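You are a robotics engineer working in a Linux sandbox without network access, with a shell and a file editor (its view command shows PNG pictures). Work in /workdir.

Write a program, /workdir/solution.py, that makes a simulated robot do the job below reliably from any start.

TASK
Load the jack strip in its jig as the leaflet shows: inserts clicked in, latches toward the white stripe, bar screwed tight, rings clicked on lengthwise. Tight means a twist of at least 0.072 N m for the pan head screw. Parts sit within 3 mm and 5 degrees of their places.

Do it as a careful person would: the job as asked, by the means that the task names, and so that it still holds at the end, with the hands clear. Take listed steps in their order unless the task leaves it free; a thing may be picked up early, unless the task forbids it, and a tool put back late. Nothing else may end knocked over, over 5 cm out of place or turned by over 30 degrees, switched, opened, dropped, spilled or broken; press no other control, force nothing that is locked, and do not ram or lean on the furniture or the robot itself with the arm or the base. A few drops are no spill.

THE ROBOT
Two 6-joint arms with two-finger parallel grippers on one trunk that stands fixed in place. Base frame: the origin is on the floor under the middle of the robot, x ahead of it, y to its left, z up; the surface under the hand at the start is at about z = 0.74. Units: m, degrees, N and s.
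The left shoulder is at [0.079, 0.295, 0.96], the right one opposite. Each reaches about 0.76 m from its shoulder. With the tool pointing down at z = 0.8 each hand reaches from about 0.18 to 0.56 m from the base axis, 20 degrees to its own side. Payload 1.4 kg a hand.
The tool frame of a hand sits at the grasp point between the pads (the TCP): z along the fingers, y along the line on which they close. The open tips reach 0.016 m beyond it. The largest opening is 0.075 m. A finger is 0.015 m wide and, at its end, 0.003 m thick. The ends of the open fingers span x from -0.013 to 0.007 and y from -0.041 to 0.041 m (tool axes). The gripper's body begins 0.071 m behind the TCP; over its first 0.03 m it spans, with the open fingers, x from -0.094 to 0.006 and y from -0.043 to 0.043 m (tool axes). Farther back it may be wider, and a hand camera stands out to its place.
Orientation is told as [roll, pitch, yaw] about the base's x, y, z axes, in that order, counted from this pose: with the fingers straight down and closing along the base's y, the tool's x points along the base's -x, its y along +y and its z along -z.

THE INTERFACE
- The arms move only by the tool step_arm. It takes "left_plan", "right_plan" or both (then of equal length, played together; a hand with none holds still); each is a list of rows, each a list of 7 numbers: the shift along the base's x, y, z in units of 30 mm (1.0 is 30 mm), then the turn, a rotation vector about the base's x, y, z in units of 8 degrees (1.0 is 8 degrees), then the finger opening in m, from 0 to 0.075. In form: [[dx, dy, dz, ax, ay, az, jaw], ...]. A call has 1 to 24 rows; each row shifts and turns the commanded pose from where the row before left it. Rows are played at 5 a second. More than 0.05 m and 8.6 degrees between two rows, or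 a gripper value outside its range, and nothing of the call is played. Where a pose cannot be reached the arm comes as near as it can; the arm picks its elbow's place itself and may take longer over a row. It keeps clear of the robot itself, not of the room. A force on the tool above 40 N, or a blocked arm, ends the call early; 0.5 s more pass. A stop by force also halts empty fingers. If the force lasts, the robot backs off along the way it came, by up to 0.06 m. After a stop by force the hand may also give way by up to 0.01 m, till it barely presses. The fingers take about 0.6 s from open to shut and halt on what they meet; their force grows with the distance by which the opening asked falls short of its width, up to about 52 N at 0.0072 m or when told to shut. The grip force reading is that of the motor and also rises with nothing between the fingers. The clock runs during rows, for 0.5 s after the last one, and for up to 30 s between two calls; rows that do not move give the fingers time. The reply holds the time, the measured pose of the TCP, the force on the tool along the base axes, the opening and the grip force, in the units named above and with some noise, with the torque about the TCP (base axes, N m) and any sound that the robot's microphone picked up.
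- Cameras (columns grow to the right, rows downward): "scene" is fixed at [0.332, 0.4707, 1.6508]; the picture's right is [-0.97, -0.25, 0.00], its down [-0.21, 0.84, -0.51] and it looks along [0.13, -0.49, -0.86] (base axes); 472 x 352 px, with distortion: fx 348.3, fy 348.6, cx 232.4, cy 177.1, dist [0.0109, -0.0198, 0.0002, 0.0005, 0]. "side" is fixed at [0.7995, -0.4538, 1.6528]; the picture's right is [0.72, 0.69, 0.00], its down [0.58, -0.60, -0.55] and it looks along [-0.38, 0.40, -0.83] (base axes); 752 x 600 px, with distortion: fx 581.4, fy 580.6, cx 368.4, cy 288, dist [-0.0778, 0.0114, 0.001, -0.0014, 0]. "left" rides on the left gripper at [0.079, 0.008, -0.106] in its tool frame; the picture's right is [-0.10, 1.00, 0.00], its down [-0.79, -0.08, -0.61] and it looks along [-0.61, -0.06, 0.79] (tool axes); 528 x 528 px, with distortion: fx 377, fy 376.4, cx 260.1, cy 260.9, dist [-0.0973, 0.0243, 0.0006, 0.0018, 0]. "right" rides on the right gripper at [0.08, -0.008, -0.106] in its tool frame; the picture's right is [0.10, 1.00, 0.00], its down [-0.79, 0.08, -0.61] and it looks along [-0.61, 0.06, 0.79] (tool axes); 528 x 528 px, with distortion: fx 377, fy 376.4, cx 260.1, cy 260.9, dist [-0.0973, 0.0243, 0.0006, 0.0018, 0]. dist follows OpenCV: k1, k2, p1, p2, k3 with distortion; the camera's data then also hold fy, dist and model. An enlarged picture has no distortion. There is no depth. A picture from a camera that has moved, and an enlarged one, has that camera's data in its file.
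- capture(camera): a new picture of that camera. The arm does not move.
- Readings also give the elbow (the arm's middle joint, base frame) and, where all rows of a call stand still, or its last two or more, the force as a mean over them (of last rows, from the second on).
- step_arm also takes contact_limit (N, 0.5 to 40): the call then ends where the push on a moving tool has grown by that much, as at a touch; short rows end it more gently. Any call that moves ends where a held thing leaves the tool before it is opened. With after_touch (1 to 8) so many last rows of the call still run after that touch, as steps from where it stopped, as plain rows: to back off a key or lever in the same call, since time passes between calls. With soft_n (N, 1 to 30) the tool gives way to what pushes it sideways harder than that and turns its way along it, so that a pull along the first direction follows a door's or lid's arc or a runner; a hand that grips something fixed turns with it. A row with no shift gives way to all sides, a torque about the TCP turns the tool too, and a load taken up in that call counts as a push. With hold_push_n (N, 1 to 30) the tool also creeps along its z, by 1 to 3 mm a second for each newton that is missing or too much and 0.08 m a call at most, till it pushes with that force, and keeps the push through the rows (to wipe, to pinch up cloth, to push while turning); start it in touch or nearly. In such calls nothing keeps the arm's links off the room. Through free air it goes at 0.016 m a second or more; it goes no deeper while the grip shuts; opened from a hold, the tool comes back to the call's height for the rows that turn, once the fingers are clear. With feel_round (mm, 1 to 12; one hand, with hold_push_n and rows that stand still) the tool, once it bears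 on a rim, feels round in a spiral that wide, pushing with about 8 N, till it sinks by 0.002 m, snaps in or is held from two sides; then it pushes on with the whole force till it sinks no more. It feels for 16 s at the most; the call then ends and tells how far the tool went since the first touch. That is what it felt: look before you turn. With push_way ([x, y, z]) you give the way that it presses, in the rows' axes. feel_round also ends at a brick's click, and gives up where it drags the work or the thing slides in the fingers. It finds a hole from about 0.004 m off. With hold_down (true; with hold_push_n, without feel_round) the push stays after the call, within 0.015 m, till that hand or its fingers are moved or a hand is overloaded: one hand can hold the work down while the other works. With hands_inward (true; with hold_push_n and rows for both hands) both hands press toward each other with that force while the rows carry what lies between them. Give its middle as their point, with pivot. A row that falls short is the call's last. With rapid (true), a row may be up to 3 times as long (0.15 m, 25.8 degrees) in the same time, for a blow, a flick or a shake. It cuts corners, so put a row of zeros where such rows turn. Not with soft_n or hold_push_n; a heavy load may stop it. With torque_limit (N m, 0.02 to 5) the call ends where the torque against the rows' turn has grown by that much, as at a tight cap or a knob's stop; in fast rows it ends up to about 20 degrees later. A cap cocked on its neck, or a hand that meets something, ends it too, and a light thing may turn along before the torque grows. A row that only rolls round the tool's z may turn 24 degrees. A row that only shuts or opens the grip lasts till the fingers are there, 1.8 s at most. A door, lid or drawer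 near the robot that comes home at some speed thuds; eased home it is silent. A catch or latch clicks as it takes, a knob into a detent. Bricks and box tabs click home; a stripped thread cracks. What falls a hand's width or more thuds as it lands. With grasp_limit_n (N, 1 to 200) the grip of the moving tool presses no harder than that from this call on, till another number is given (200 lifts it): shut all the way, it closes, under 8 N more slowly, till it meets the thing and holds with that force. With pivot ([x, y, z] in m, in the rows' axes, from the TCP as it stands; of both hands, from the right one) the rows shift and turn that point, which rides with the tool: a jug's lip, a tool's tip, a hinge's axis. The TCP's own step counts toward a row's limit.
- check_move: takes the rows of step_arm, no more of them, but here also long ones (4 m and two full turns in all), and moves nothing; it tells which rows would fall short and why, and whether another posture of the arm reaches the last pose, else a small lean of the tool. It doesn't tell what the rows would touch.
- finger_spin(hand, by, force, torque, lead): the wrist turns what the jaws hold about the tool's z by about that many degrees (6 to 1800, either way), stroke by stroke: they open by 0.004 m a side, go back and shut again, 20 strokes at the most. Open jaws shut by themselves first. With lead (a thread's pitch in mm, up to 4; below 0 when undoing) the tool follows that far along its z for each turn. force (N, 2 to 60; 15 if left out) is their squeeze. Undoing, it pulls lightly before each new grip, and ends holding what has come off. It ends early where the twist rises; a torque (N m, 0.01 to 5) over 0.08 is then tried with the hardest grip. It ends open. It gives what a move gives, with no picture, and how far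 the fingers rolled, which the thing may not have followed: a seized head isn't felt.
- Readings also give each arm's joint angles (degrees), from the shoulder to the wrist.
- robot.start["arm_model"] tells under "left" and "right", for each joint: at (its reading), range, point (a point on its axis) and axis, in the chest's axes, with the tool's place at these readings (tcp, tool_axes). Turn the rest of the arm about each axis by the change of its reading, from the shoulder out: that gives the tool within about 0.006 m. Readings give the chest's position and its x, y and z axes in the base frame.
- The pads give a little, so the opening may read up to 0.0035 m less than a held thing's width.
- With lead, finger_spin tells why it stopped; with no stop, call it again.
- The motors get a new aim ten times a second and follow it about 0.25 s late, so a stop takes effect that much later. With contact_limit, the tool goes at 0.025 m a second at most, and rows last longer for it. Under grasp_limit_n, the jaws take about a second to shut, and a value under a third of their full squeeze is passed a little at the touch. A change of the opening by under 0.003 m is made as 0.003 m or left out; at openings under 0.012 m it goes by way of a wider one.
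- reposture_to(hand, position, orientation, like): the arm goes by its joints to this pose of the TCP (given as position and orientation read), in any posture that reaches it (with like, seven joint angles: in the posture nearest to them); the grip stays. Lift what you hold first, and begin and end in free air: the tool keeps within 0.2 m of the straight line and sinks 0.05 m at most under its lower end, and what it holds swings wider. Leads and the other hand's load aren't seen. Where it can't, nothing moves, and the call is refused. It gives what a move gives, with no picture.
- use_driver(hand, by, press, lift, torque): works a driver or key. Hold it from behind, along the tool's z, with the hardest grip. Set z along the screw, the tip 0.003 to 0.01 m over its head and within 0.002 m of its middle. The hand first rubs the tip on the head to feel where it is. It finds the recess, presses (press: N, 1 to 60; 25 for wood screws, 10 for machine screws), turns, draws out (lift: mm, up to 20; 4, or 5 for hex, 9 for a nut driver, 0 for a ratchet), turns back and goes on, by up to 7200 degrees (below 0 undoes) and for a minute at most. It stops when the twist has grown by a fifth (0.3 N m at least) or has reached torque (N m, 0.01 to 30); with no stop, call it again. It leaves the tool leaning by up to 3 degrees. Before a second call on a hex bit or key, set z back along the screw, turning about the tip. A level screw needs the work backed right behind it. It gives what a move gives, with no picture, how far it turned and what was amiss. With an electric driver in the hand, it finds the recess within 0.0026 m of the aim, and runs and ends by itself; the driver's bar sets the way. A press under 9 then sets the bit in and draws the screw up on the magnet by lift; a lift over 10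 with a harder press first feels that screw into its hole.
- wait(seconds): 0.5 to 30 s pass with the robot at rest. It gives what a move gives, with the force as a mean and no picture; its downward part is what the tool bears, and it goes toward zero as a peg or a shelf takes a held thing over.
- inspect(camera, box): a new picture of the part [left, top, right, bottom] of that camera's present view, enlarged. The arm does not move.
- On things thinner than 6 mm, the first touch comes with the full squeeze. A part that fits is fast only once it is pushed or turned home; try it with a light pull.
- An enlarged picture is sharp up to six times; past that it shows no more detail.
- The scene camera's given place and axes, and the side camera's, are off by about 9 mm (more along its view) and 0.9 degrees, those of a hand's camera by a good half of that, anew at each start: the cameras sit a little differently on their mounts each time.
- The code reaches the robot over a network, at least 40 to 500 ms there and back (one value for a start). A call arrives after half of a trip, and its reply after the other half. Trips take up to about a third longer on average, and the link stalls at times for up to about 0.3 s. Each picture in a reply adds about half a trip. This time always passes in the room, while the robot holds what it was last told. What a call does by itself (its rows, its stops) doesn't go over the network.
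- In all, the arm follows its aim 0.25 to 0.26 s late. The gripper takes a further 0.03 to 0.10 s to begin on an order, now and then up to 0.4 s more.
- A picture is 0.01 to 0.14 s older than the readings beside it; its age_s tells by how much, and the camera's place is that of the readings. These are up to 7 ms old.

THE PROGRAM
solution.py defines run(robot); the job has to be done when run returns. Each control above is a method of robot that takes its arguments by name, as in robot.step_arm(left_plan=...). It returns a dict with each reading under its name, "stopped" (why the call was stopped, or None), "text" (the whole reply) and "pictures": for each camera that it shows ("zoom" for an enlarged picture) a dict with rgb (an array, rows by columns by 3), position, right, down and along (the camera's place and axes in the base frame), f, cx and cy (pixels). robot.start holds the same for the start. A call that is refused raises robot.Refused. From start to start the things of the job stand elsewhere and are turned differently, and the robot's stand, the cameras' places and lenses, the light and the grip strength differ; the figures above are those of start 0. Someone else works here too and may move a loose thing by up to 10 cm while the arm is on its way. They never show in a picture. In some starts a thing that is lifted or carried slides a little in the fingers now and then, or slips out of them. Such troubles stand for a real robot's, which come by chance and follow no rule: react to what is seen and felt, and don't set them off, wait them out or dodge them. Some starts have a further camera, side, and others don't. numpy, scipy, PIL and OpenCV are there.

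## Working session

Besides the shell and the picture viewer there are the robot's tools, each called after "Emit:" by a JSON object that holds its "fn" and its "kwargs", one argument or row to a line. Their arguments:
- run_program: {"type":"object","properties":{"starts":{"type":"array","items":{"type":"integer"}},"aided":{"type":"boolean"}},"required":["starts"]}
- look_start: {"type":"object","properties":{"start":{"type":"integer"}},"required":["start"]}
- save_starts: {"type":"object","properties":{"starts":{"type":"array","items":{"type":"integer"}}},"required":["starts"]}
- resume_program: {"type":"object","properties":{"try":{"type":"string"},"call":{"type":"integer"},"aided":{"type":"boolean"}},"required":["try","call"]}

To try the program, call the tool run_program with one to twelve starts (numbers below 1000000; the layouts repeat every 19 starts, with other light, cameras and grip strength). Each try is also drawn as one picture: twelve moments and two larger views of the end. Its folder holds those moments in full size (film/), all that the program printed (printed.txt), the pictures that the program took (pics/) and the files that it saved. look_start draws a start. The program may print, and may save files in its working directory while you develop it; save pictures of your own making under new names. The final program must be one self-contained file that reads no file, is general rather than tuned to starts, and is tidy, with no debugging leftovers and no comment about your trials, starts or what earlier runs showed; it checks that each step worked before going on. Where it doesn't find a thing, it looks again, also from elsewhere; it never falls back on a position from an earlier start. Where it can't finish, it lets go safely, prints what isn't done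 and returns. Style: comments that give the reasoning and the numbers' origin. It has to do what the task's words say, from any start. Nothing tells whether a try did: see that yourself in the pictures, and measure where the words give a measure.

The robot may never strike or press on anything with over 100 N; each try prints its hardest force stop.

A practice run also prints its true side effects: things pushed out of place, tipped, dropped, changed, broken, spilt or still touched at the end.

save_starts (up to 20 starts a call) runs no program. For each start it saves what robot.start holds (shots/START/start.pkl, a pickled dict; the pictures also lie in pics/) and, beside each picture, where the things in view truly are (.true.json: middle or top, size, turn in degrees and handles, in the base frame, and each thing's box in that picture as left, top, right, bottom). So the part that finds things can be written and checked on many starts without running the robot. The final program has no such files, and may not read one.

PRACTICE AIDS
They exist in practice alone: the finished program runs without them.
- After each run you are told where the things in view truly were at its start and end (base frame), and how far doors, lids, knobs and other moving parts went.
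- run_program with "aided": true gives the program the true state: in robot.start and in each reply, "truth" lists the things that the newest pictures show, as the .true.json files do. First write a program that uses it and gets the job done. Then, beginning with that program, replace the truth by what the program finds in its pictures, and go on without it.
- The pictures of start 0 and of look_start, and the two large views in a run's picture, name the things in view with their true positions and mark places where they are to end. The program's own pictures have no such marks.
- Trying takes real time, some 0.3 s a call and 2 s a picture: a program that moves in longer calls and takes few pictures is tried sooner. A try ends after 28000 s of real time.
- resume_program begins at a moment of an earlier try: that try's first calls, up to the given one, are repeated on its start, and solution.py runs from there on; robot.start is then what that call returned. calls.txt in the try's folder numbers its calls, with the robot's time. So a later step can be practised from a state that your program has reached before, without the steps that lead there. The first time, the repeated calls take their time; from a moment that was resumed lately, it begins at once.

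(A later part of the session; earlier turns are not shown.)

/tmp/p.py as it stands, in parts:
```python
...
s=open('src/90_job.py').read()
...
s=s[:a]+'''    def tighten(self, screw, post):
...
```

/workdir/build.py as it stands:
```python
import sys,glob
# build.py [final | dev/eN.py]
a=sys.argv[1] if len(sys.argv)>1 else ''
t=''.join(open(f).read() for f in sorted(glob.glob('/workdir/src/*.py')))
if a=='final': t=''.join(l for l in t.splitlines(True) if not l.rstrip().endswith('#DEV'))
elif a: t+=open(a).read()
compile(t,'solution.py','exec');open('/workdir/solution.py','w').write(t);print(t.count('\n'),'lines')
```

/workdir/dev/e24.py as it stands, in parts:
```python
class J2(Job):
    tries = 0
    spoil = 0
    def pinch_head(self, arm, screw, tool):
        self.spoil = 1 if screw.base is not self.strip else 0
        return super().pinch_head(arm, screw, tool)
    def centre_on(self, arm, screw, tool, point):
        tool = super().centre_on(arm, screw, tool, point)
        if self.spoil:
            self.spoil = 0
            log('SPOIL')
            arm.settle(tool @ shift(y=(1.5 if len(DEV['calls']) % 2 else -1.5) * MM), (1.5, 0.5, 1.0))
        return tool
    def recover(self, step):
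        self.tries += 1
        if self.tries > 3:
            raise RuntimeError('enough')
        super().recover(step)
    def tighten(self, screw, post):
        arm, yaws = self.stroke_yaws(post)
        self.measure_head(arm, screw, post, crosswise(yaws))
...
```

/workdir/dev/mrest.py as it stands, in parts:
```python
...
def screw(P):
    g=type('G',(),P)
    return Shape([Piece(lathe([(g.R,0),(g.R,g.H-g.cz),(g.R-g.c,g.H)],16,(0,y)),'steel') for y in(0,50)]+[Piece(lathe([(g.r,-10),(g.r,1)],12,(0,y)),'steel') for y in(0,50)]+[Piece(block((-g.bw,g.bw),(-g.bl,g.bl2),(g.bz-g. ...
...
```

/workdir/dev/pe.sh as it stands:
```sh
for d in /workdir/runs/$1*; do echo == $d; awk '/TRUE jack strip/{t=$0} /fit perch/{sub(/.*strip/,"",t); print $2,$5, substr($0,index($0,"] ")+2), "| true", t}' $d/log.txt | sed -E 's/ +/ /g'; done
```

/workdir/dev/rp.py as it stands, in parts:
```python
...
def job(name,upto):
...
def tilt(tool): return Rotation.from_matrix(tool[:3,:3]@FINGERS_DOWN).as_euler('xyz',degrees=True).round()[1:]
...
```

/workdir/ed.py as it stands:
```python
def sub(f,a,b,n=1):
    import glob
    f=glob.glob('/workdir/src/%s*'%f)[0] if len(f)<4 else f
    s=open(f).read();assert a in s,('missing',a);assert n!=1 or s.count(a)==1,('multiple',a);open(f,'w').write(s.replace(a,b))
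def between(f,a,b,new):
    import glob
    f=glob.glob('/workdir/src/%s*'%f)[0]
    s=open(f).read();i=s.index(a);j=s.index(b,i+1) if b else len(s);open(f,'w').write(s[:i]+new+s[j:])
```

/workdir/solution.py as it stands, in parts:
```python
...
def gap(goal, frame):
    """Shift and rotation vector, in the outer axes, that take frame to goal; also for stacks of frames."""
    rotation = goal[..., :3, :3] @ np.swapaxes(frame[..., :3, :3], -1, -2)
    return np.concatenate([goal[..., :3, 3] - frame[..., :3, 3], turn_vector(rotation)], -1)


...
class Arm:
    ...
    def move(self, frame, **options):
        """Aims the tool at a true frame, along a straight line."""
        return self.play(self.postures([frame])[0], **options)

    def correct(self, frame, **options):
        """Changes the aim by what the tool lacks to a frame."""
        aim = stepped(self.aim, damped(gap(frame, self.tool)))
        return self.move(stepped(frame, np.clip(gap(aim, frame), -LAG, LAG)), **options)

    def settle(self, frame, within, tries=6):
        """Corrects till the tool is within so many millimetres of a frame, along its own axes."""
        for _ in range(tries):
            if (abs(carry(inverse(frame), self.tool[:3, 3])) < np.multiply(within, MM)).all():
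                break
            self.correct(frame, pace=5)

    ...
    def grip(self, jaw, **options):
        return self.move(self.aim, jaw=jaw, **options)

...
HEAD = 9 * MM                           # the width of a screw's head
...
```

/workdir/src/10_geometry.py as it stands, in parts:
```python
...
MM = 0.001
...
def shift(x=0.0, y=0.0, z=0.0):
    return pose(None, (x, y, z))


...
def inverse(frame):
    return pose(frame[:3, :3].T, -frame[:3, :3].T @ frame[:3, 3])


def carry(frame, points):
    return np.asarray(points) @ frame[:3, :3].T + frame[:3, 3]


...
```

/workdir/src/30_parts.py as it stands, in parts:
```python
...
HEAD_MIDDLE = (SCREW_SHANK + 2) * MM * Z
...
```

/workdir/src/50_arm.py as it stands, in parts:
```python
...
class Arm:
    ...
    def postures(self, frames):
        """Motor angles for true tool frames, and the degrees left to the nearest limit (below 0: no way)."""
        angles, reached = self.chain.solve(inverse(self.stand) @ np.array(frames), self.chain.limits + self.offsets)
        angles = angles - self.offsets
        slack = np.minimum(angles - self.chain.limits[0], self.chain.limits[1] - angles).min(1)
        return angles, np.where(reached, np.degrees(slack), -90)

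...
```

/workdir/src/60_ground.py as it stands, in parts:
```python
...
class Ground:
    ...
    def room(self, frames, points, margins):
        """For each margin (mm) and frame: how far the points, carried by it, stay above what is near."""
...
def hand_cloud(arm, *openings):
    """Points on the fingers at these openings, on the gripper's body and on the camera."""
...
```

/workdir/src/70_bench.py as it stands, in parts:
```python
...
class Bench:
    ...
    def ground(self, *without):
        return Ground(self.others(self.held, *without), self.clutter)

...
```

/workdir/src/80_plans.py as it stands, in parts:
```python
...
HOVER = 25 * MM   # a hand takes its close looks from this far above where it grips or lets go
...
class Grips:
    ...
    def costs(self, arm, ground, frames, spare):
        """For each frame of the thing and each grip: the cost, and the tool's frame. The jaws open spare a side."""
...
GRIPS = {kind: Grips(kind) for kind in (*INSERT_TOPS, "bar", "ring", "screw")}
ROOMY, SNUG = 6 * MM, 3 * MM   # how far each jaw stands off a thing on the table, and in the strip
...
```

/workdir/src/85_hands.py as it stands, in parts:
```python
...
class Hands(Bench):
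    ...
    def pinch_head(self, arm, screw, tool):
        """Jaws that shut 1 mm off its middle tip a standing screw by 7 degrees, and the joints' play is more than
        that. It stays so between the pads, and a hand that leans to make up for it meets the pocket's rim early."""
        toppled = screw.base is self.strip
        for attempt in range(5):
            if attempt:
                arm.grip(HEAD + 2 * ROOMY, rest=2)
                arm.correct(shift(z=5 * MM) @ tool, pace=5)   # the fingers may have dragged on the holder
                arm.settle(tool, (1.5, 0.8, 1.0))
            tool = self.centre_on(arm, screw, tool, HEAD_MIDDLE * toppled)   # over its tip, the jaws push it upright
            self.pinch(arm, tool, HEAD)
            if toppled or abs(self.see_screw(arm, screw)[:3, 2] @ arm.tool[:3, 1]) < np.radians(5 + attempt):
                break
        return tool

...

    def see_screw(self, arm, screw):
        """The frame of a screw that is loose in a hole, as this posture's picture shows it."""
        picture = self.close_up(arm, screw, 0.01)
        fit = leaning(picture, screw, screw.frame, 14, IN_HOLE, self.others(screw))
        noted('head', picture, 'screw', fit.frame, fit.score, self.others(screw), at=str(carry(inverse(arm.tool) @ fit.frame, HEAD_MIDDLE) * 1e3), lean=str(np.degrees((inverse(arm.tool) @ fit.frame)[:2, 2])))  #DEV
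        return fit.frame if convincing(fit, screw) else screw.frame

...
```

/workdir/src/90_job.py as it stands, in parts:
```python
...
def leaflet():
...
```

```bash
cd /workdir/dev && cat > gp.py <<'E'
from rp import *
for name in sys.argv[1:]:
  for k in (11,12):
    R,J=job(name,k);s=leaflet()[k];T=[t for t in J.things if t.kind==s.kind and t.base is not J.strip];T.sort(key=lambda t:t.frame[1,3])
    if k==12: J.things.remove(T.pop())
    t=T[-1];g=J.ground(t);G=GRIPS[s.kind];arm=J.arms[0]
    c,tools=G.costs(arm,g,[s.seat],SNUG);c2,t2=G.costs(arm,g,[t.frame],ROOMY);tot=2*c[0]+c2[0]+G.dislikes;print(name,s.name)
    for i in np.argsort(tot)[:7]:
        r1=g.room([tools[0,i]],hand_cloud(arm,8*MM,9*MM+2*SNUG),[0,2,5])[:,0]/MM;r2=g.room([t2[0,i]],hand_cloud(arm,8*MM,9*MM+2*ROOMY),[0])[:,0]/MM
        print('  tot %.1f seat %.1f take %.1f dis %d'%(tot[i],c[0,i],c2[0,i],G.dislikes[i]),(carry(inverse(G.frames[i]),HEAD_MIDDLE)*1e3).round(1)[::2],tilt(tools[0,i]),tilt(t2[0,i]),'room seat',r1.round(1),'take',r2.round(1),'slack',arm.postures([tools[0,i],shift(z=HOVER)@tools[0,i],t2[0,i],shift(z=HOVER)@t2[0,i]])[1].round())
E
timeout 550 python3 gp.py 032_start57 032_start75 032_start76
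```

```text
032_start57 the left screw
  tot 2.9 seat 0.1 take 1.7 dis 1 [ 2.5 11.2] [10. 90.] [ 10. 120.] room seat [-0. -0. -0.] take [-0.6] slack [15. 15. 13. 13.]
  tot 3.3 seat 0.0 take 2.2 dis 1 [ 2.5 11.2] [ 5. 90.] [  5. 120.] room seat [0.9 0.9 0.9] take [0.2] slack [13. 13.  9.  6.]
  tot 4.0 seat 1.1 take 0.8 dis 1 [ 2.5 11.2] [-20.  75.] [-20. -30.] room seat [ 0.5  0.5 -2.9] take [-0.1] slack [14.  9. 18. 15.]
  tot 4.6 seat 1.7 take 0.3 dis 1 [-3.  11.2] [15. 90.] [ 15. 120.] room seat [ 0.6 -2.3 -3.4] take [0.] slack [16. 16. 14. 14.]
  tot 4.9 seat 1.4 take 1.1 dis 1 [-3.  11.2] [20. 90.] [ 20. 120.] room seat [ 0.3 -1.3 -2.8] take [-0.2] slack [17. 17. 15. 15.]
  tot 5.0 seat 1.9 take 0.1 dis 1 [-3.  11.2] [10. 90.] [ 10. 120.] room seat [ 1.  -3.2 -3.6] take [0.4] slack [14. 14. 13. 11.]
  tot 5.2 seat 0.6 take 0.1 dis 4 [ 0. 12.] [10. 90.] [ 10. 120.] room seat [ 1.2  1.2 -3. ] take [0.6] slack [15. 15. 13. 12.]
032_start57 the right screw
  tot 11.5 seat 3.5 take 3.4 dis 1 [ 2.5 11.2] [-35. -60.] [-35. -60.] room seat [ 0.  -0.5 -5.3] take [-0.3] slack [17. 13. 29. 27.]
  tot 15.8 seat 3.1 take 2.6 dis 7 [ 3.3 12.4] [-35. -60.] [-35.  60.] room seat [ 1.5  0.9 -3.8] take [1.1] slack [17. 13. 32. 30.]
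  tot 17.8 seat 5.4 take 6.0 dis 1 [ 2.5 11.2] [-40. -75.] [-40.  75.] room seat [-0.  -0.  -2.6] take [-0.4] slack [21. 18. 15. 13.]
  tot 22.3 seat 5.2 take 5.0 dis 7 [ 3.3 12.4] [-40. -75.] [-40.  75.] room seat [ 1.4  1.4 -1.2] take [1.] slack [21. 18. 15. 13.]
  tot 25.6 seat 8.1 take 5.5 dis 4 [ 0. 12.] [-35. -60.] [-35. -60.] room seat [-1.3 -4.5 -7.5] take [-1.1] slack [19. 15. 30. 28.]
  tot 28.0 seat 8.7 take 9.5 dis 1 [ 2.5 11.2] [-45. -90.] [-45.  75.] room seat [-0. -0. -0.] take [-0.4] slack [14. 10. 17. 15.]
  tot 30.0 seat 8.8 take 8.5 dis 4 [ 0. 12.] [-40. -75.] [-40.  75.] room seat [-1.  -2.  -6.4] take [-1.4] slack [23. 19. 15. 13.]
032_start75 the left screw
  tot 2.9 seat 0.1 take 1.6 dis 1 [ 2.5 11.2] [10. 90.] [ 10. 120.] room seat [-0. -0. -0.] take [-0.3] slack [11. 11.  9.  8.]
  tot 3.8 seat 1.1 take 0.5 dis 1 [ 2.5 11.2] [-20.  75.] [-20. -30.] room seat [ 0.5  0.5 -2.9] take [0.1] slack [14.  9. 14. 11.]
  tot 4.4 seat 1.4 take 0.6 dis 1 [-3.  11.2] [20. 90.] [ 20. 120.] room seat [ 0.3 -1.3 -2.8] take [-0.1] slack [14. 14. 11. 11.]
  tot 4.8 seat 1.2 take 1.5 dis 1 [-3.  11.2] [25. 90.] [ 25. 120.] room seat [ 0.1 -0.4 -2.2] take [-0.3] slack [15. 15. 12. 12.]
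  tot 4.9 seat 1.7 take 0.5 dis 1 [-3.  11.2] [15. 90.] [ 15. 120.] room seat [ 0.6 -2.3 -3.4] take [0.2] slack [12. 12. 10. 10.]
  tot 5.2 seat 1.7 take 0.9 dis 1 [ 2.5 11.2] [-25.  60.] [-25. -45.] room seat [ 0.3  0.3 -6.5] take [-0.1] slack [23. 18. 18. 16.]
  tot 5.3 seat 1.3 take 1.6 dis 1 [ 2.5 11.2] [-30. -90.] [-30. -45.] room seat [ 0.1 -0.2 -1.3] take [-0.2] slack [37. 32. 27. 25.]
032_start75 the right screw
  tot 11.1 seat 3.2 take 3.6 dis 1 [ 2.5 11.2] [-35. -60.] [-35. -45.] room seat [ 0.  -0.5 -5.3] take [-0.6] slack [18. 13. 40. 38.]
  tot 14.7 seat 2.8 take 2.1 dis 7 [ 3.3 12.4] [-35. -60.] [-35. -45.] room seat [ 1.5  0.9 -3.8] take [0.9] slack [18. 13. 40. 38.]
  tot 16.8 seat 4.9 take 5.9 dis 1 [ 2.5 11.2] [-40. -75.] [-40. -45.] room seat [-0.  -0.  -2.6] take [-0.7] slack [22. 18. 46. 45.]
  tot 20.6 seat 4.6 take 4.3 dis 7 [ 3.3 12.4] [-40. -75.] [-40. -45.] room seat [ 1.4  1.4 -1.2] take [0.8] slack [22. 18. 46. 45.]
  tot 25.1 seat 7.8 take 5.6 dis 4 [ 0. 12.] [-35. -60.] [-35. -45.] room seat [-1.3 -4.5 -7.5] take [-1.4] slack [20. 16. 41. 39.]
  tot 26.1 seat 7.9 take 9.2 dis 1 [ 2.5 11.2] [-45. -90.] [-45. -45.] room seat [-0. -0. -0.] take [-0.7] slack [14. 10. 51. 51.]
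  tot 28.9 seat 8.2 take 8.4 dis 4 [ 0. 12.] [-40. -75.] [-40. -45.] room seat [-1.  -2.  -6.4] take [-1.6] slack [23. 20. 47. 46.]
032_start76 the left screw
  tot 2.5 seat 0.1 take 1.3 dis 1 [ 2.5 11.2] [10. 90.] [ 10. 120.] room seat [-0. -0. -0.] take [-0.4] slack [16. 16. 14. 13.]
  tot 2.6 seat 0.0 take 1.6 dis 1 [ 2.5 11.2] [ 5. 90.] [  5. 120.] room seat [0.9 0.9 0.9] take [0.5] slack [14. 14. 10.  6.]
  tot 3.6 seat 1.1 take 0.5 dis 1 [ 2.5 11.2] [-20.  75.] [-20.  45.] room seat [ 0.5  0.5 -2.9] take [0.1] slack [15.  9. 18. 15.]
  tot 4.5 seat 1.4 take 0.7 dis 1 [-3.  11.2] [20. 90.] [  20. -105.] room seat [ 0.3 -1.3 -2.8] take [-0.1] slack [18. 18. 14. 14.]
  tot 4.7 seat 1.7 take 0.3 dis 1 [-3.  11.2] [15. 90.] [  15. -105.] room seat [ 0.6 -2.3 -3.4] take [0.2] slack [17. 17. 13. 13.]
  tot 4.9 seat 1.2 take 1.5 dis 1 [-3.  11.2] [25. 90.] [  25. -105.] room seat [ 0.1 -0.4 -2.2] take [-0.3] slack [19. 19. 15. 15.]
  tot 5.1 seat 1.9 take 0.2 dis 1 [-3.  11.2] [10. 90.] [ 10. 120.] room seat [ 1.  -3.2 -3.6] take [0.5] slack [15. 15. 13. 12.]
032_start76 the right screw
  tot 11.4 seat 3.3 take 3.9 dis 1 [ 2.5 11.2] [-35. -60.] [-35.  60.] room seat [ 0.  -0.5 -5.3] take [-0.6] slack [18. 13. 33. 31.]
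  tot 15.0 seat 2.8 take 2.3 dis 7 [ 3.3 12.4] [-35. -60.] [-35. -60.] room seat [ 1.5  0.9 -3.8] take [0.8] slack [18. 13. 30. 28.]
  tot 17.3 seat 5.0 take 6.4 dis 1 [ 2.5 11.2] [-40. -75.] [-40.  60.] room seat [-0.  -0.  -2.6] take [-0.6] slack [22. 18. 38. 36.]
  tot 21.1 seat 4.7 take 4.6 dis 7 [ 3.3 12.4] [-40. -75.] [-40. -60.] room seat [ 1.4  1.4 -1.2] take [0.7] slack [22. 18. 34. 32.]
  tot 25.5 seat 7.8 take 5.9 dis 4 [ 0. 12.] [-35. -60.] [-35.  60.] room seat [-1.3 -4.5 -7.5] take [-1.4] slack [20. 15. 34. 32.]
  tot 26.9 seat 8.1 take 9.7 dis 1 [ 2.5 11.2] [-45. -90.] [-45. -60.] room seat [-0. -0. -0.] take [-0.7] slack [14. 10. 38. 37.]
  tot 29.5 seat 8.3 take 8.9 dis 4 [ 0. 12.] [-40. -75.] [-40. -60.] room seat [-1.  -2.  -6.4] take [-1.7] slack [23. 20. 34. 33.]
```

```bash
cd /workdir && cat > p_.py <<'E'
from ed import *
sub('85','''                arm.correct(shift(z=5 * MM) @ tool, pace=5)   # the fingers may have dragged on the holder
                arm.settle(tool, (1.5, 0.8, 1.0))
''','')
between('85','    def centre_on(','    def see_screw','''    def centre_on(self, arm, screw, tool, point):
        """Brings the middle of the jaws over a point of a screw. Returns the tool's frame there."""
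        for _ in range(8):
            if gap(arm.tool, arm.aim)[2] > 2.5 * MM:   # more lag than in free air: the pads bear on wood, and stick
                tool = shift(z=gap(arm.tool, tool)[2] + 0.5 * MM) @ tool
                log('RELAX')  #DEV
                arm.move(tool, pace=5)
            tool = tool @ shift(y=carry(inverse(tool) @ self.see_screw(arm, screw), point)[1])
            if abs(carry(inverse(tool), arm.tool[:3, 3])[1]) < 0.4 * MM:
                break
            arm.settle(tool, (1.5, 0.4, 1.0), 2)
        return tool

''')
E
python3 p_.py && rm p_.py
python3 - <<'E'
s=open('/workdir/dev/e24.py').read()
i=s.index('    spoil = 0'); j=s.index('    def recover')
s=s[:i]+'''    def pinch_head(self, arm, screw, tool):
        for k in range(3):
            t = super().pinch_head(arm, screw, tool)
            if k == 2 or screw.base is self.strip: return t
            log('AGAIN')
            arm.grip(HEAD + 2 * ROOMY, rest=2); arm.move(shift(z=25 * MM) @ tool, pace=10); arm.move(shift(z=10 * MM) @ tool, pace=10)
            arm.correct(tool, pace=5); arm.settle(tool, (1.5, 0.8, 1.0))
'''+s[j:]
open('/workdir/dev/e25.py','w').write(s)
E
python3 build.py dev/e25.py
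cd dev; for s in 66 72; do echo == $s; n=$(grep -m1 TROUBLE ../runs/032_start$s/log.txt | awk '{print substr($2,2)}'); W=260; grep -B7 -m1 TROUBLE ../runs/032_start$s/log.txt | sed -E 's/ +/ /g' | cut -c1-330; done
```

```text
2359 lines
== 66
 204.3 c89 mv l 5 [ -7.2 221.4 8.1] lag [-1.9 1.8 -3.3 0.3 0.1 -0. ] F [-0.9 1.2 -3.4] T [0.02, -0.06, 0.0] jaw 15.40 53.20 
 204.3 c90 TRUE cable support bar [0.501, 0.224, 0.767] 6.00 0
 204.3 c90 fit held p44 bar [ -0.8 221.8 -9.6 -0.9 1.1 96.2] 0.61 [-0.21 0.02 0.6 -0.04 0.04 -0.09] [ 2.19 0.02 19.25]
 204.3 c90 leaving [np.float64(1.3930304190351595), np.float64(10.779848542850914)]
 204.3 c90 travel left height 81.44
 207.5 c91 TRUE cable support bar [0.502, 0.226, 0.746] 6.00 0
 207.5 c91 mv l 37 [ -5.8 221.1 74.7] lag [ -4.1 212.9 9.1 -0.3 -0.6 96.4] F [ 0.4 -0.9 -1.2] T [0.03, -0.04, 0.01] jaw 0.00 40.60 stopped in row 7 (left hand): the held thing left the tool; the commanded pose is now the measured one ['stopped in row 7 (left hand): the held thing left the tool; the commanded pose is now the meas
 207.5 c91 TROUBLE the left arm was stopped on its way
== 72
 221.6 c89 TRUE cable support bar [0.568, 0.193, 0.765] -18.00 1
 221.6 c89 mv l 5 [ 58.7 194.1 8.6] lag [-3.1 0.3 -4.4 -0.1 0.5 -0.1] F [ 1.8 -0.8 -4. ] T [0.02, -0.03, 0.0] jaw 15.30 51.30 
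 221.6 c90 fit held p44 bar [ 64. 192.6 -8.8 -0.1 0.9 -107.9] 0.57 [-0.08 -0.12 -0.39 -0.03 0.18 -0.06] [ 2.18 -0.12 18.15]
 221.6 c90 leaving [np.float64(1.406948812311825), np.float64(11.035382158922413)]
 221.6 c90 travel left height 83.07
 224.6 c91 TRUE cable support bar [0.571, 0.195, 0.746] -19.00 0
 224.6 c91 mv l 31 [ 61.8 193.4 55.9] lag [ 60.3 186.8 -11.2 2.7 -0.1 71.8] F [ 5.1 -1.8 -0.6] T [-0.05, 0.0, 0.03] jaw 0.00 36.30 stopped in row 4 (left hand): the held thing left the tool; the commanded pose is now the measured one ['stopped in row 4 (left hand): the held thing left the tool; the commanded pose is now the meas
 224.6 c91 TROUBLE the left arm was stopped on its way
```

Emit:
{"fn": "run_program", "kwargs": {
  "starts": [50,52,66,67,68,75,76,57],
  "aided": true
}}

```text
start 50: the program ran to its end; ended at 516 s after 274 calls; force stops 0; side effects: none; picture: runs/033_start50/film.png
truly, at the start (base frame, m): cable support bar middle [0.544, 0.203, 0.746], turned 1.0 degrees; blue data jack middle [0.484, 0.265, 0.755], turned -71.0 degrees; yellow phone jack middle [0.401, -0.169, 0.755], turned -45.0 degrees; white coax coupler middle [0.538, 0.377, 0.757], turned -73.0 degrees; blue data jack middle [0.521, -0.244, 0.755], turned 24.0 degrees; green fiber coupler middle [0.428, -0.336, 0.756], turned -68.0 degrees; red alarm jack middle [0.426, 0.272, 0.755], turned 70.0 degrees; blue data jack middle [0.427, 0.335, 0.755], turned -153.0 degrees; white coax coupler middle [0.436, -0.265, 0.757], turned -98.0 degrees; yellow phone jack middle [0.557, -0.31, 0.755], turned -21.0 degrees; green fiber coupler middle [0.423, -0.222, 0.756], turned -93.0 degrees; pan head screw middle [0.6, 0.36, 0.757], turned -90.0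 degrees; orange cable ring middle [0.6, -0.245, 0.762], turned 0.0 degrees; orange cable ring middle [0.6, -0.295, 0.762], turned 0.0 degrees; cross screwdriver middle [0.436, -0.444, 0.755], turned 2.0 degrees
truly, at the end (base frame, m): cable support bar middle [0.505, 0.0, 0.81], turned -90.0 degrees; blue data jack middle [0.484, 0.265, 0.755], turned -71.0 degrees; yellow phone jack middle [0.401, -0.169, 0.755], turned -45.0 degrees; white coax coupler middle [0.538, 0.377, 0.757], turned -73.0 degrees; blue data jack middle [0.521, -0.244, 0.755], turned 24.0 degrees; green fiber coupler middle [0.428, -0.336, 0.756], turned -68.0 degrees; red alarm jack middle [0.426, 0.272, 0.755], turned 70.0 degrees; blue data jack middle [0.427, 0.335, 0.755], turned -153.0 degrees; white coax coupler middle [0.436, -0.265, 0.757], turned -98.0 degrees; yellow phone jack middle [0.557, -0.31, 0.755], turned -21.0 degrees; green fiber coupler middle [0.423, -0.222, 0.756], turned -93.0 degrees; pan head screw middle [0.505, 0.112, 0.809], turned -134.0 degrees; orange cable ring middle [0.6, -0.245, 0.762], turned 0.0 degrees; pan head screw middle [0.504, -0.112, 0.809], turned -118.0 degrees; orange cable ring middle [0.6, -0.295, 0.762], turned 0.0 degrees; cross screwdriver middle [0.436, -0.444, 0.755], turned 2.0 degrees

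start 52: the program ran to its end; ended at 602 s after 464 calls; force stops 0; side effects: none; picture: runs/033_start52/film.png
truly, at the start (base frame, m): cable support bar middle [0.531, 0.206, 0.746], turned -9.0 degrees; blue data jack middle [0.388, 0.286, 0.755], turned -92.0 degrees; yellow phone jack middle [0.369, -0.104, 0.755], turned -84.0 degrees; white coax coupler middle [0.542, 0.35, 0.757], turned -69.0 degrees; blue data jack middle [0.363, -0.168, 0.755], turned 2.0 degrees; green fiber coupler middle [0.478, -0.384, 0.756], turned -104.0 degrees; red alarm jack middle [0.546, 0.264, 0.755], turned 76.0 degrees; blue data jack middle [0.441, 0.33, 0.755], turned -107.0 degrees; white coax coupler middle [0.428, -0.261, 0.757], turned -71.0 degrees; yellow phone jack middle [0.551, -0.337, 0.755], turned -13.0 degrees; green fiber coupler middle [0.524, -0.25, 0.756], turned -108.0 degrees; pan head screw middle [0.6, 0.36, 0.757], turned -90.0 degrees; orange cable ring middle [0.6, -0.245, 0.762], turned 0.0 degrees; orange cable ring middle [0.6, -0.295, 0.762], turned 0.0 degrees; jack strip middle [0.505, 0.0, 0.784], turned -90.0 degrees
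truly, at the end (base frame, m): cable support bar middle [0.505, 0.0, 0.81], turned -90.0 degrees; blue data jack middle [0.388, 0.286, 0.755], turned -92.0 degrees; yellow phone jack middle [0.369, -0.104, 0.755], turned -84.0 degrees; white coax coupler middle [0.542, 0.35, 0.757], turned -69.0 degrees; blue data jack middle [0.363, -0.168, 0.755], turned 2.0 degrees; green fiber coupler middle [0.478, -0.384, 0.756], turned -104.0 degrees; red alarm jack middle [0.546, 0.264, 0.755], turned 76.0 degrees; blue data jack middle [0.441, 0.33, 0.755], turned -107.0 degrees; white coax coupler middle [0.428, -0.261, 0.757], turned -71.0 degrees; yellow phone jack middle [0.551, -0.337, 0.755], turned -13.0 degrees; green fiber coupler middle [0.524, -0.25, 0.756], turned -108.0 degrees; pan head screw middle [0.505, 0.112, 0.809], turned -125.0 degrees; orange cable ring middle [0.6, -0.245, 0.762], turned 0.0 degrees; pan head screw middle [0.505, -0.112, 0.809], turned -138.0 degrees; orange cable ring middle [0.6, -0.295, 0.762], turned 0.0 degrees; cross screwdriver middle [0.601, -0.443, 0.755], turned 9.0 degrees

start 66: the program ran to its end; ended at 616 s after 415 calls; force stops 0; side effects: none; picture: runs/033_start66/film.png
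truly, at the start (base frame, m): cable support bar middle [0.502, 0.221, 0.746], turned 6.0 degrees; blue data jack middle [0.4, 0.289, 0.755], turned -95.0 degrees; yellow phone jack middle [0.429, -0.263, 0.755], turned -85.0 degrees; white coax coupler middle [0.537, 0.318, 0.757], turned -55.0 degrees; blue data jack middle [0.344, -0.236, 0.755], turned -22.0 degrees; green fiber coupler middle [0.395, -0.321, 0.756], turned -105.0 degrees; red alarm jack middle [0.417, 0.164, 0.755], turned 72.0 degrees; blue data jack middle [0.459, 0.339, 0.755], turned -148.0 degrees; white coax coupler middle [0.526, -0.221, 0.757], turned -113.0 degrees; yellow phone jack middle [0.497, -0.367, 0.755], turned 26.0 degrees; green fiber coupler middle [0.458, -0.185, 0.756], turned -100.0 degrees; pan head screw middle [0.6, 0.36, 0.757], turned -90.0 degrees; orange cable ring middle [0.6, -0.245, 0.762], turned 0.0 degrees; pan head screw middle [0.6, 0.31, 0.757], turned -90.0 degrees; orange cable ring middle [0.6, -0.295, 0.762], turned 0.0 degrees; cross screwdriver middle [0.639, -0.414, 0.755], turned -3.0 degrees
truly, at the end (base frame, m): cable support bar middle [0.505, 0.0, 0.81], turned -90.0 degrees; blue data jack middle [0.4, 0.289, 0.755], turned -95.0 degrees; yellow phone jack middle [0.429, -0.263, 0.755], turned -85.0 degrees; white coax coupler middle [0.537, 0.318, 0.757], turned -55.0 degrees; blue data jack middle [0.344, -0.236, 0.755], turned -22.0 degrees; green fiber coupler middle [0.395, -0.321, 0.756], turned -105.0 degrees; red alarm jack middle [0.417, 0.164, 0.755], turned 72.0 degrees; blue data jack middle [0.459, 0.339, 0.755], turned -148.0 degrees; white coax coupler middle [0.526, -0.221, 0.757], turned -113.0 degrees; yellow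 phone jack middle [0.497, -0.367, 0.755], turned 26.0 degrees; green fiber coupler middle [0.458, -0.185, 0.756], turned -100.0 degrees; pan head screw middle [0.505, 0.112, 0.809], turned 87.0 degrees; orange cable ring middle [0.6, -0.245, 0.762], turned 0.0 degrees; pan head screw middle [0.505, -0.112, 0.809], turned -86.0 degrees; orange cable ring middle [0.6, -0.295, 0.762], turned 0.0 degrees

start 67: the program ran to its end; ended at 783 s after 466 calls; force stops 0; side effects: none; picture: runs/033_start67/film.png
truly, at the start (base frame, m): cable support bar middle [0.564, 0.213, 0.746], turned 2.0 degrees; blue data jack middle [0.481, 0.255, 0.755], turned -120.0 degrees; yellow phone jack middle [0.373, -0.193, 0.755], turned -69.0 degrees; white coax coupler middle [0.425, 0.336, 0.757], turned -53.0 degrees; blue data jack middle [0.478, -0.21, 0.755], turned 37.0 degrees; green fiber coupler middle [0.347, -0.276, 0.756], turned -101.0 degrees; red alarm jack middle [0.547, 0.302, 0.755], turned 85.0 degrees; blue data jack middle [0.491, 0.298, 0.755], turned -143.0 degrees; white coax coupler middle [0.42, -0.147, 0.757], turned -73.0 degrees; yellow phone jack middle [0.54, -0.346, 0.755], turned 9.0 degrees; green fiber coupler middle [0.412, -0.313, 0.756], turned -58.0 degrees; pan head screw middle [0.6, 0.36, 0.757], turned -90.0 degrees; orange cable ring middle [0.6, -0.245, 0.762], turned 0.0 degrees; pan head screw middle [0.6, 0.31, 0.757], turned -90.0 degrees; orange cable ring middle [0.6, -0.295, 0.762], turned 0.0 degrees
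truly, at the end (base frame, m): cable support bar middle [0.505, -0.001, 0.81], turned -90.0 degrees; blue data jack middle [0.481, 0.255, 0.755], turned -120.0 degrees; yellow phone jack middle [0.373, -0.193, 0.755], turned -69.0 degrees; white coax coupler middle [0.425, 0.336, 0.757], turned -53.0 degrees; blue data jack middle [0.478, -0.21, 0.755], turned 37.0 degrees; green fiber coupler middle [0.347, -0.276, 0.756], turned -101.0 degrees; red alarm jack middle [0.547, 0.302, 0.755], turned 85.0 degrees; blue data jack middle [0.491, 0.298, 0.755], turned -143.0 degrees; white coax coupler middle [0.42, -0.147, 0.757], turned -73.0 degrees; yellow phone jack middle [0.54, -0.346, 0.755], turned 9.0 degrees; green fiber coupler middle [0.412, -0.313, 0.756], turned -58.0 degrees; pan head screw middle [0.505, 0.111, 0.809], turned -124.0 degrees; orange cable ring middle [0.6, -0.245, 0.762], turned 0.0 degrees; pan head screw middle [0.505, -0.112, 0.809], turned 149.0 degrees; orange cable ring middle [0.6, -0.295, 0.762], turned 0.0 degrees
the bar: it missed its pockets
the bar: it missed its pockets

start 68: the program ran to its end; ended at 528 s after 376 calls; force stops 0; side effects: none; picture: runs/033_start68/film.png
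truly, at the start (base frame, m): cable support bar middle [0.525, 0.185, 0.746], turned -15.0 degrees; blue data jack middle [0.473, 0.253, 0.755], turned -116.0 degrees; yellow phone jack middle [0.382, -0.21, 0.755], turned -31.0 degrees; white coax coupler middle [0.423, 0.305, 0.757], turned -87.0 degrees; blue data jack middle [0.484, -0.214, 0.755], turned -24.0 degrees; green fiber coupler middle [0.465, -0.345, 0.756], turned -76.0 degrees; red alarm jack middle [0.528, 0.261, 0.755], turned 121.0 degrees; blue data jack middle [0.489, 0.312, 0.755], turned -128.0 degrees; white coax coupler middle [0.417, -0.264, 0.757], turned -117.0 degrees; yellow phone jack middle [0.465, -0.264, 0.755], turned 15.0 degrees; green fiber coupler middle [0.529, -0.22, 0.756], turned -121.0 degrees; pan head screw middle [0.6, 0.36, 0.757], turned -90.0 degrees; orange cable ring middle [0.6, -0.245, 0.762], turned 0.0 degrees; pan head screw middle [0.6, 0.31, 0.757], turned -90.0 degrees; orange cable ring middle [0.6, -0.295, 0.762], turned 0.0 degrees; cross screwdriver middle [0.553, -0.429, 0.755], turned 13.0 degrees
truly, at the end (base frame, m): cable support bar middle [0.505, -0.001, 0.81], turned -90.0 degrees; blue data jack middle [0.473, 0.253, 0.755], turned -116.0 degrees; yellow phone jack middle [0.382, -0.21, 0.755], turned -31.0 degrees; white coax coupler middle [0.423, 0.305, 0.757], turned -87.0 degrees; blue data jack middle [0.484, -0.214, 0.755], turned -24.0 degrees; green fiber coupler middle [0.465, -0.345, 0.756], turned -76.0 degrees; red alarm jack middle [0.528, 0.261, 0.755], turned 121.0 degrees; blue data jack middle [0.489, 0.312, 0.755], turned -128.0 degrees; white coax coupler middle [0.417, -0.264, 0.757], turned -117.0 degrees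; yellow phone jack middle [0.465, -0.264, 0.755], turned 15.0 degrees; green fiber coupler middle [0.529, -0.22, 0.756], turned -121.0 degrees; pan head screw middle [0.505, 0.111, 0.809], turned -135.0 degrees; orange cable ring middle [0.6, -0.245, 0.762], turned 0.0 degrees; pan head screw middle [0.505, -0.112, 0.809], turned 178.0 degrees; orange cable ring middle [0.6, -0.295, 0.762], turned 0.0 degrees; cross screwdriver middle [0.553, -0.429, 0.755], turned 13.0 degrees

start 75: the program ran to its end; ended at 708 s after 435 calls; force stops 0; side effects: none; picture: runs/033_start75/film.png
truly, at the start (base frame, m): cable support bar middle [0.489, 0.23, 0.746], turned -6.0 degrees; blue data jack middle [0.429, 0.294, 0.755], turned -100.0 degrees; yellow phone jack middle [0.534, -0.227, 0.755], turned -104.0 degrees; white coax coupler middle [0.541, 0.352, 0.757], turned -83.0 degrees; blue data jack middle [0.354, -0.261, 0.755], turned 11.0 degrees; green fiber coupler middle [0.398, -0.317, 0.756], turned -112.0 degrees; red alarm jack middle [0.482, 0.279, 0.755], turned 94.0 degrees; blue data jack middle [0.548, 0.28, 0.755], turned -111.0 degrees; white coax coupler middle [0.583, -0.132, 0.757], turned -105.0 degrees; yellow phone jack middle [0.49, -0.316, 0.755], turned -12.0 degrees; green fiber coupler middle [0.549, -0.302, 0.756], turned -91.0 degrees; pan head screw middle [0.6, 0.36, 0.757], turned -90.0 degrees; orange cable ring middle [0.6, -0.245, 0.762], turned 0.0 degrees; pan head screw middle [0.6, 0.31, 0.757], turned -90.0 degrees; orange cable ring middle [0.6, -0.295, 0.762], turned 0.0 degrees; cross screwdriver middle [0.603, -0.429, 0.755], turned -3.0 degrees
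truly, at the end (base frame, m): cable support bar middle [0.505, -0.001, 0.81], turned -90.0 degrees; blue data jack middle [0.429, 0.294, 0.755], turned -100.0 degrees; yellow phone jack middle [0.534, -0.227, 0.755], turned -104.0 degrees; white coax coupler middle [0.541, 0.352, 0.757], turned -83.0 degrees; blue data jack middle [0.354, -0.261, 0.755], turned 11.0 degrees; green fiber coupler middle [0.398, -0.317, 0.756], turned -112.0 degrees; red alarm jack middle [0.482, 0.279, 0.755], turned 94.0 degrees; blue data jack middle [0.548, 0.28, 0.755], turned -111.0 degrees; white coax coupler middle [0.583, -0.132, 0.757], turned -105.0 degrees; yellow phone jack middle [0.49, -0.316, 0.755], turned -12.0 degrees; green fiber coupler middle [0.549, -0.302, 0.756], turned -91.0 degrees; pan head screw middle [0.505, 0.111, 0.809], turned 103.0 degrees; orange cable ring middle [0.6, -0.245, 0.762], turned 0.0 degrees; pan head screw middle [0.505, -0.113, 0.809], turned -120.0 degrees; orange cable ring middle [0.6, -0.295, 0.762], turned 0.0 degrees; cross screwdriver middle [0.603, -0.429, 0.755], turned -3.0 degrees

start 76: the program ran to its end; ended at 681 s after 397 calls; force stops 0; side effects: none; picture: runs/033_start76/film.png
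truly, at the start (base frame, m): cable support bar middle [0.46, 0.203, 0.746], turned 1.0 degrees; blue data jack middle [0.405, 0.258, 0.755], turned -94.0 degrees; yellow phone jack middle [0.41, -0.199, 0.755], turned -84.0 degrees; white coax coupler middle [0.541, 0.343, 0.757], turned -69.0 degrees; blue data jack middle [0.368, -0.307, 0.755], turned 1.0 degrees; green fiber coupler middle [0.481, -0.373, 0.756], turned -111.0 degrees; red alarm jack middle [0.443, 0.278, 0.755], turned 86.0 degrees; blue data jack middle [0.375, 0.334, 0.755], turned -137.0 degrees; white coax coupler middle [0.664, -0.112, 0.757], turned -57.0 degrees; yellow phone jack middle [0.436, -0.318, 0.755], turned 7.0 degrees; green fiber coupler middle [0.555, -0.288, 0.756], turned -84.0 degrees; pan head screw middle [0.6, 0.36, 0.757], turned -90.0 degrees; orange cable ring middle [0.6, -0.245, 0.762], turned 0.0 degrees; pan head screw middle [0.6, 0.31, 0.757], turned -90.0 degrees; orange cable ring middle [0.6, -0.295, 0.762], turned 0.0 degrees; jack strip middle [0.505, 0.0, 0.784], turned -90.0 degrees
truly, at the end (base frame, m): cable support bar middle [0.505, 0.0, 0.81], turned -90.0 degrees; blue data jack middle [0.405, 0.258, 0.755], turned -94.0 degrees; yellow phone jack middle [0.41, -0.199, 0.755], turned -84.0 degrees; white coax coupler middle [0.541, 0.343, 0.757], turned -69.0 degrees; blue data jack middle [0.368, -0.307, 0.755], turned 1.0 degrees; green fiber coupler middle [0.481, -0.373, 0.756], turned -111.0 degrees; red alarm jack middle [0.443, 0.278, 0.755], turned 86.0 degrees; blue data jack middle [0.375, 0.334, 0.755], turned -137.0 degrees; white coax coupler middle [0.664, -0.112, 0.757], turned -57.0 degrees; yellow phone jack middle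 [0.436, -0.318, 0.755], turned 7.0 degrees; green fiber coupler middle [0.555, -0.288, 0.756], turned -84.0 degrees; pan head screw middle [0.505, 0.112, 0.809], turned -137.0 degrees; orange cable ring middle [0.6, -0.245, 0.762], turned 0.0 degrees; pan head screw middle [0.505, -0.112, 0.809], turned 149.0 degrees; orange cable ring middle [0.6, -0.295, 0.762], turned 0.0 degrees

start 57: the program ran to its end; ended at 524 s after 349 calls; force stops 0; side effects: none; picture: runs/033_start57/film.png
truly, at the start (base frame, m): cable support bar middle [0.46, 0.203, 0.746], turned 1.0 degrees; blue data jack middle [0.405, 0.258, 0.755], turned -94.0 degrees; yellow phone jack middle [0.41, -0.199, 0.755], turned -84.0 degrees; white coax coupler middle [0.541, 0.344, 0.757], turned -69.0 degrees; blue data jack middle [0.368, -0.307, 0.755], turned 1.0 degrees; green fiber coupler middle [0.481, -0.373, 0.756], turned -111.0 degrees; red alarm jack middle [0.443, 0.279, 0.755], turned 86.0 degrees; blue data jack middle [0.375, 0.334, 0.755], turned -137.0 degrees; white coax coupler middle [0.664, -0.112, 0.757], turned -57.0 degrees; yellow phone jack middle [0.436, -0.318, 0.755], turned 7.0 degrees; green fiber coupler middle [0.556, -0.287, 0.756], turned -84.0 degrees; pan head screw middle [0.6, 0.36, 0.757], turned -90.0 degrees; orange cable ring middle [0.6, -0.245, 0.762], turned 0.0 degrees; pan head screw middle [0.6, 0.31, 0.757], turned -90.0 degrees; orange cable ring middle [0.6, -0.295, 0.762], turned 0.0 degrees; jack strip middle [0.505, 0.0, 0.784], turned -90.0 degrees
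truly, at the end (base frame, m): cable support bar middle [0.505, -0.001, 0.81], turned -90.0 degrees; blue data jack middle [0.405, 0.258, 0.755], turned -94.0 degrees; yellow phone jack middle [0.41, -0.199, 0.755], turned -84.0 degrees; white coax coupler middle [0.541, 0.344, 0.757], turned -69.0 degrees; blue data jack middle [0.368, -0.307, 0.755], turned 1.0 degrees; green fiber coupler middle [0.481, -0.373, 0.756], turned -111.0 degrees; red alarm jack middle [0.443, 0.279, 0.755], turned 86.0 degrees; blue data jack middle [0.375, 0.334, 0.755], turned -137.0 degrees; white coax coupler middle [0.664, -0.112, 0.757], turned -57.0 degrees; yellow phone jack middle [0.436, -0.318, 0.755], turned 7.0 degrees; green fiber coupler middle [0.556, -0.287, 0.756], turned -84.0 degrees; pan head screw middle [0.505, 0.111, 0.809], turned -107.0 degrees; orange cable ring middle [0.6, -0.245, 0.762], turned 0.0 degrees; pan head screw middle [0.505, -0.112, 0.809], turned 131.0 degrees; orange cable ring middle [0.6, -0.295, 0.762], turned 0.0 degrees
```

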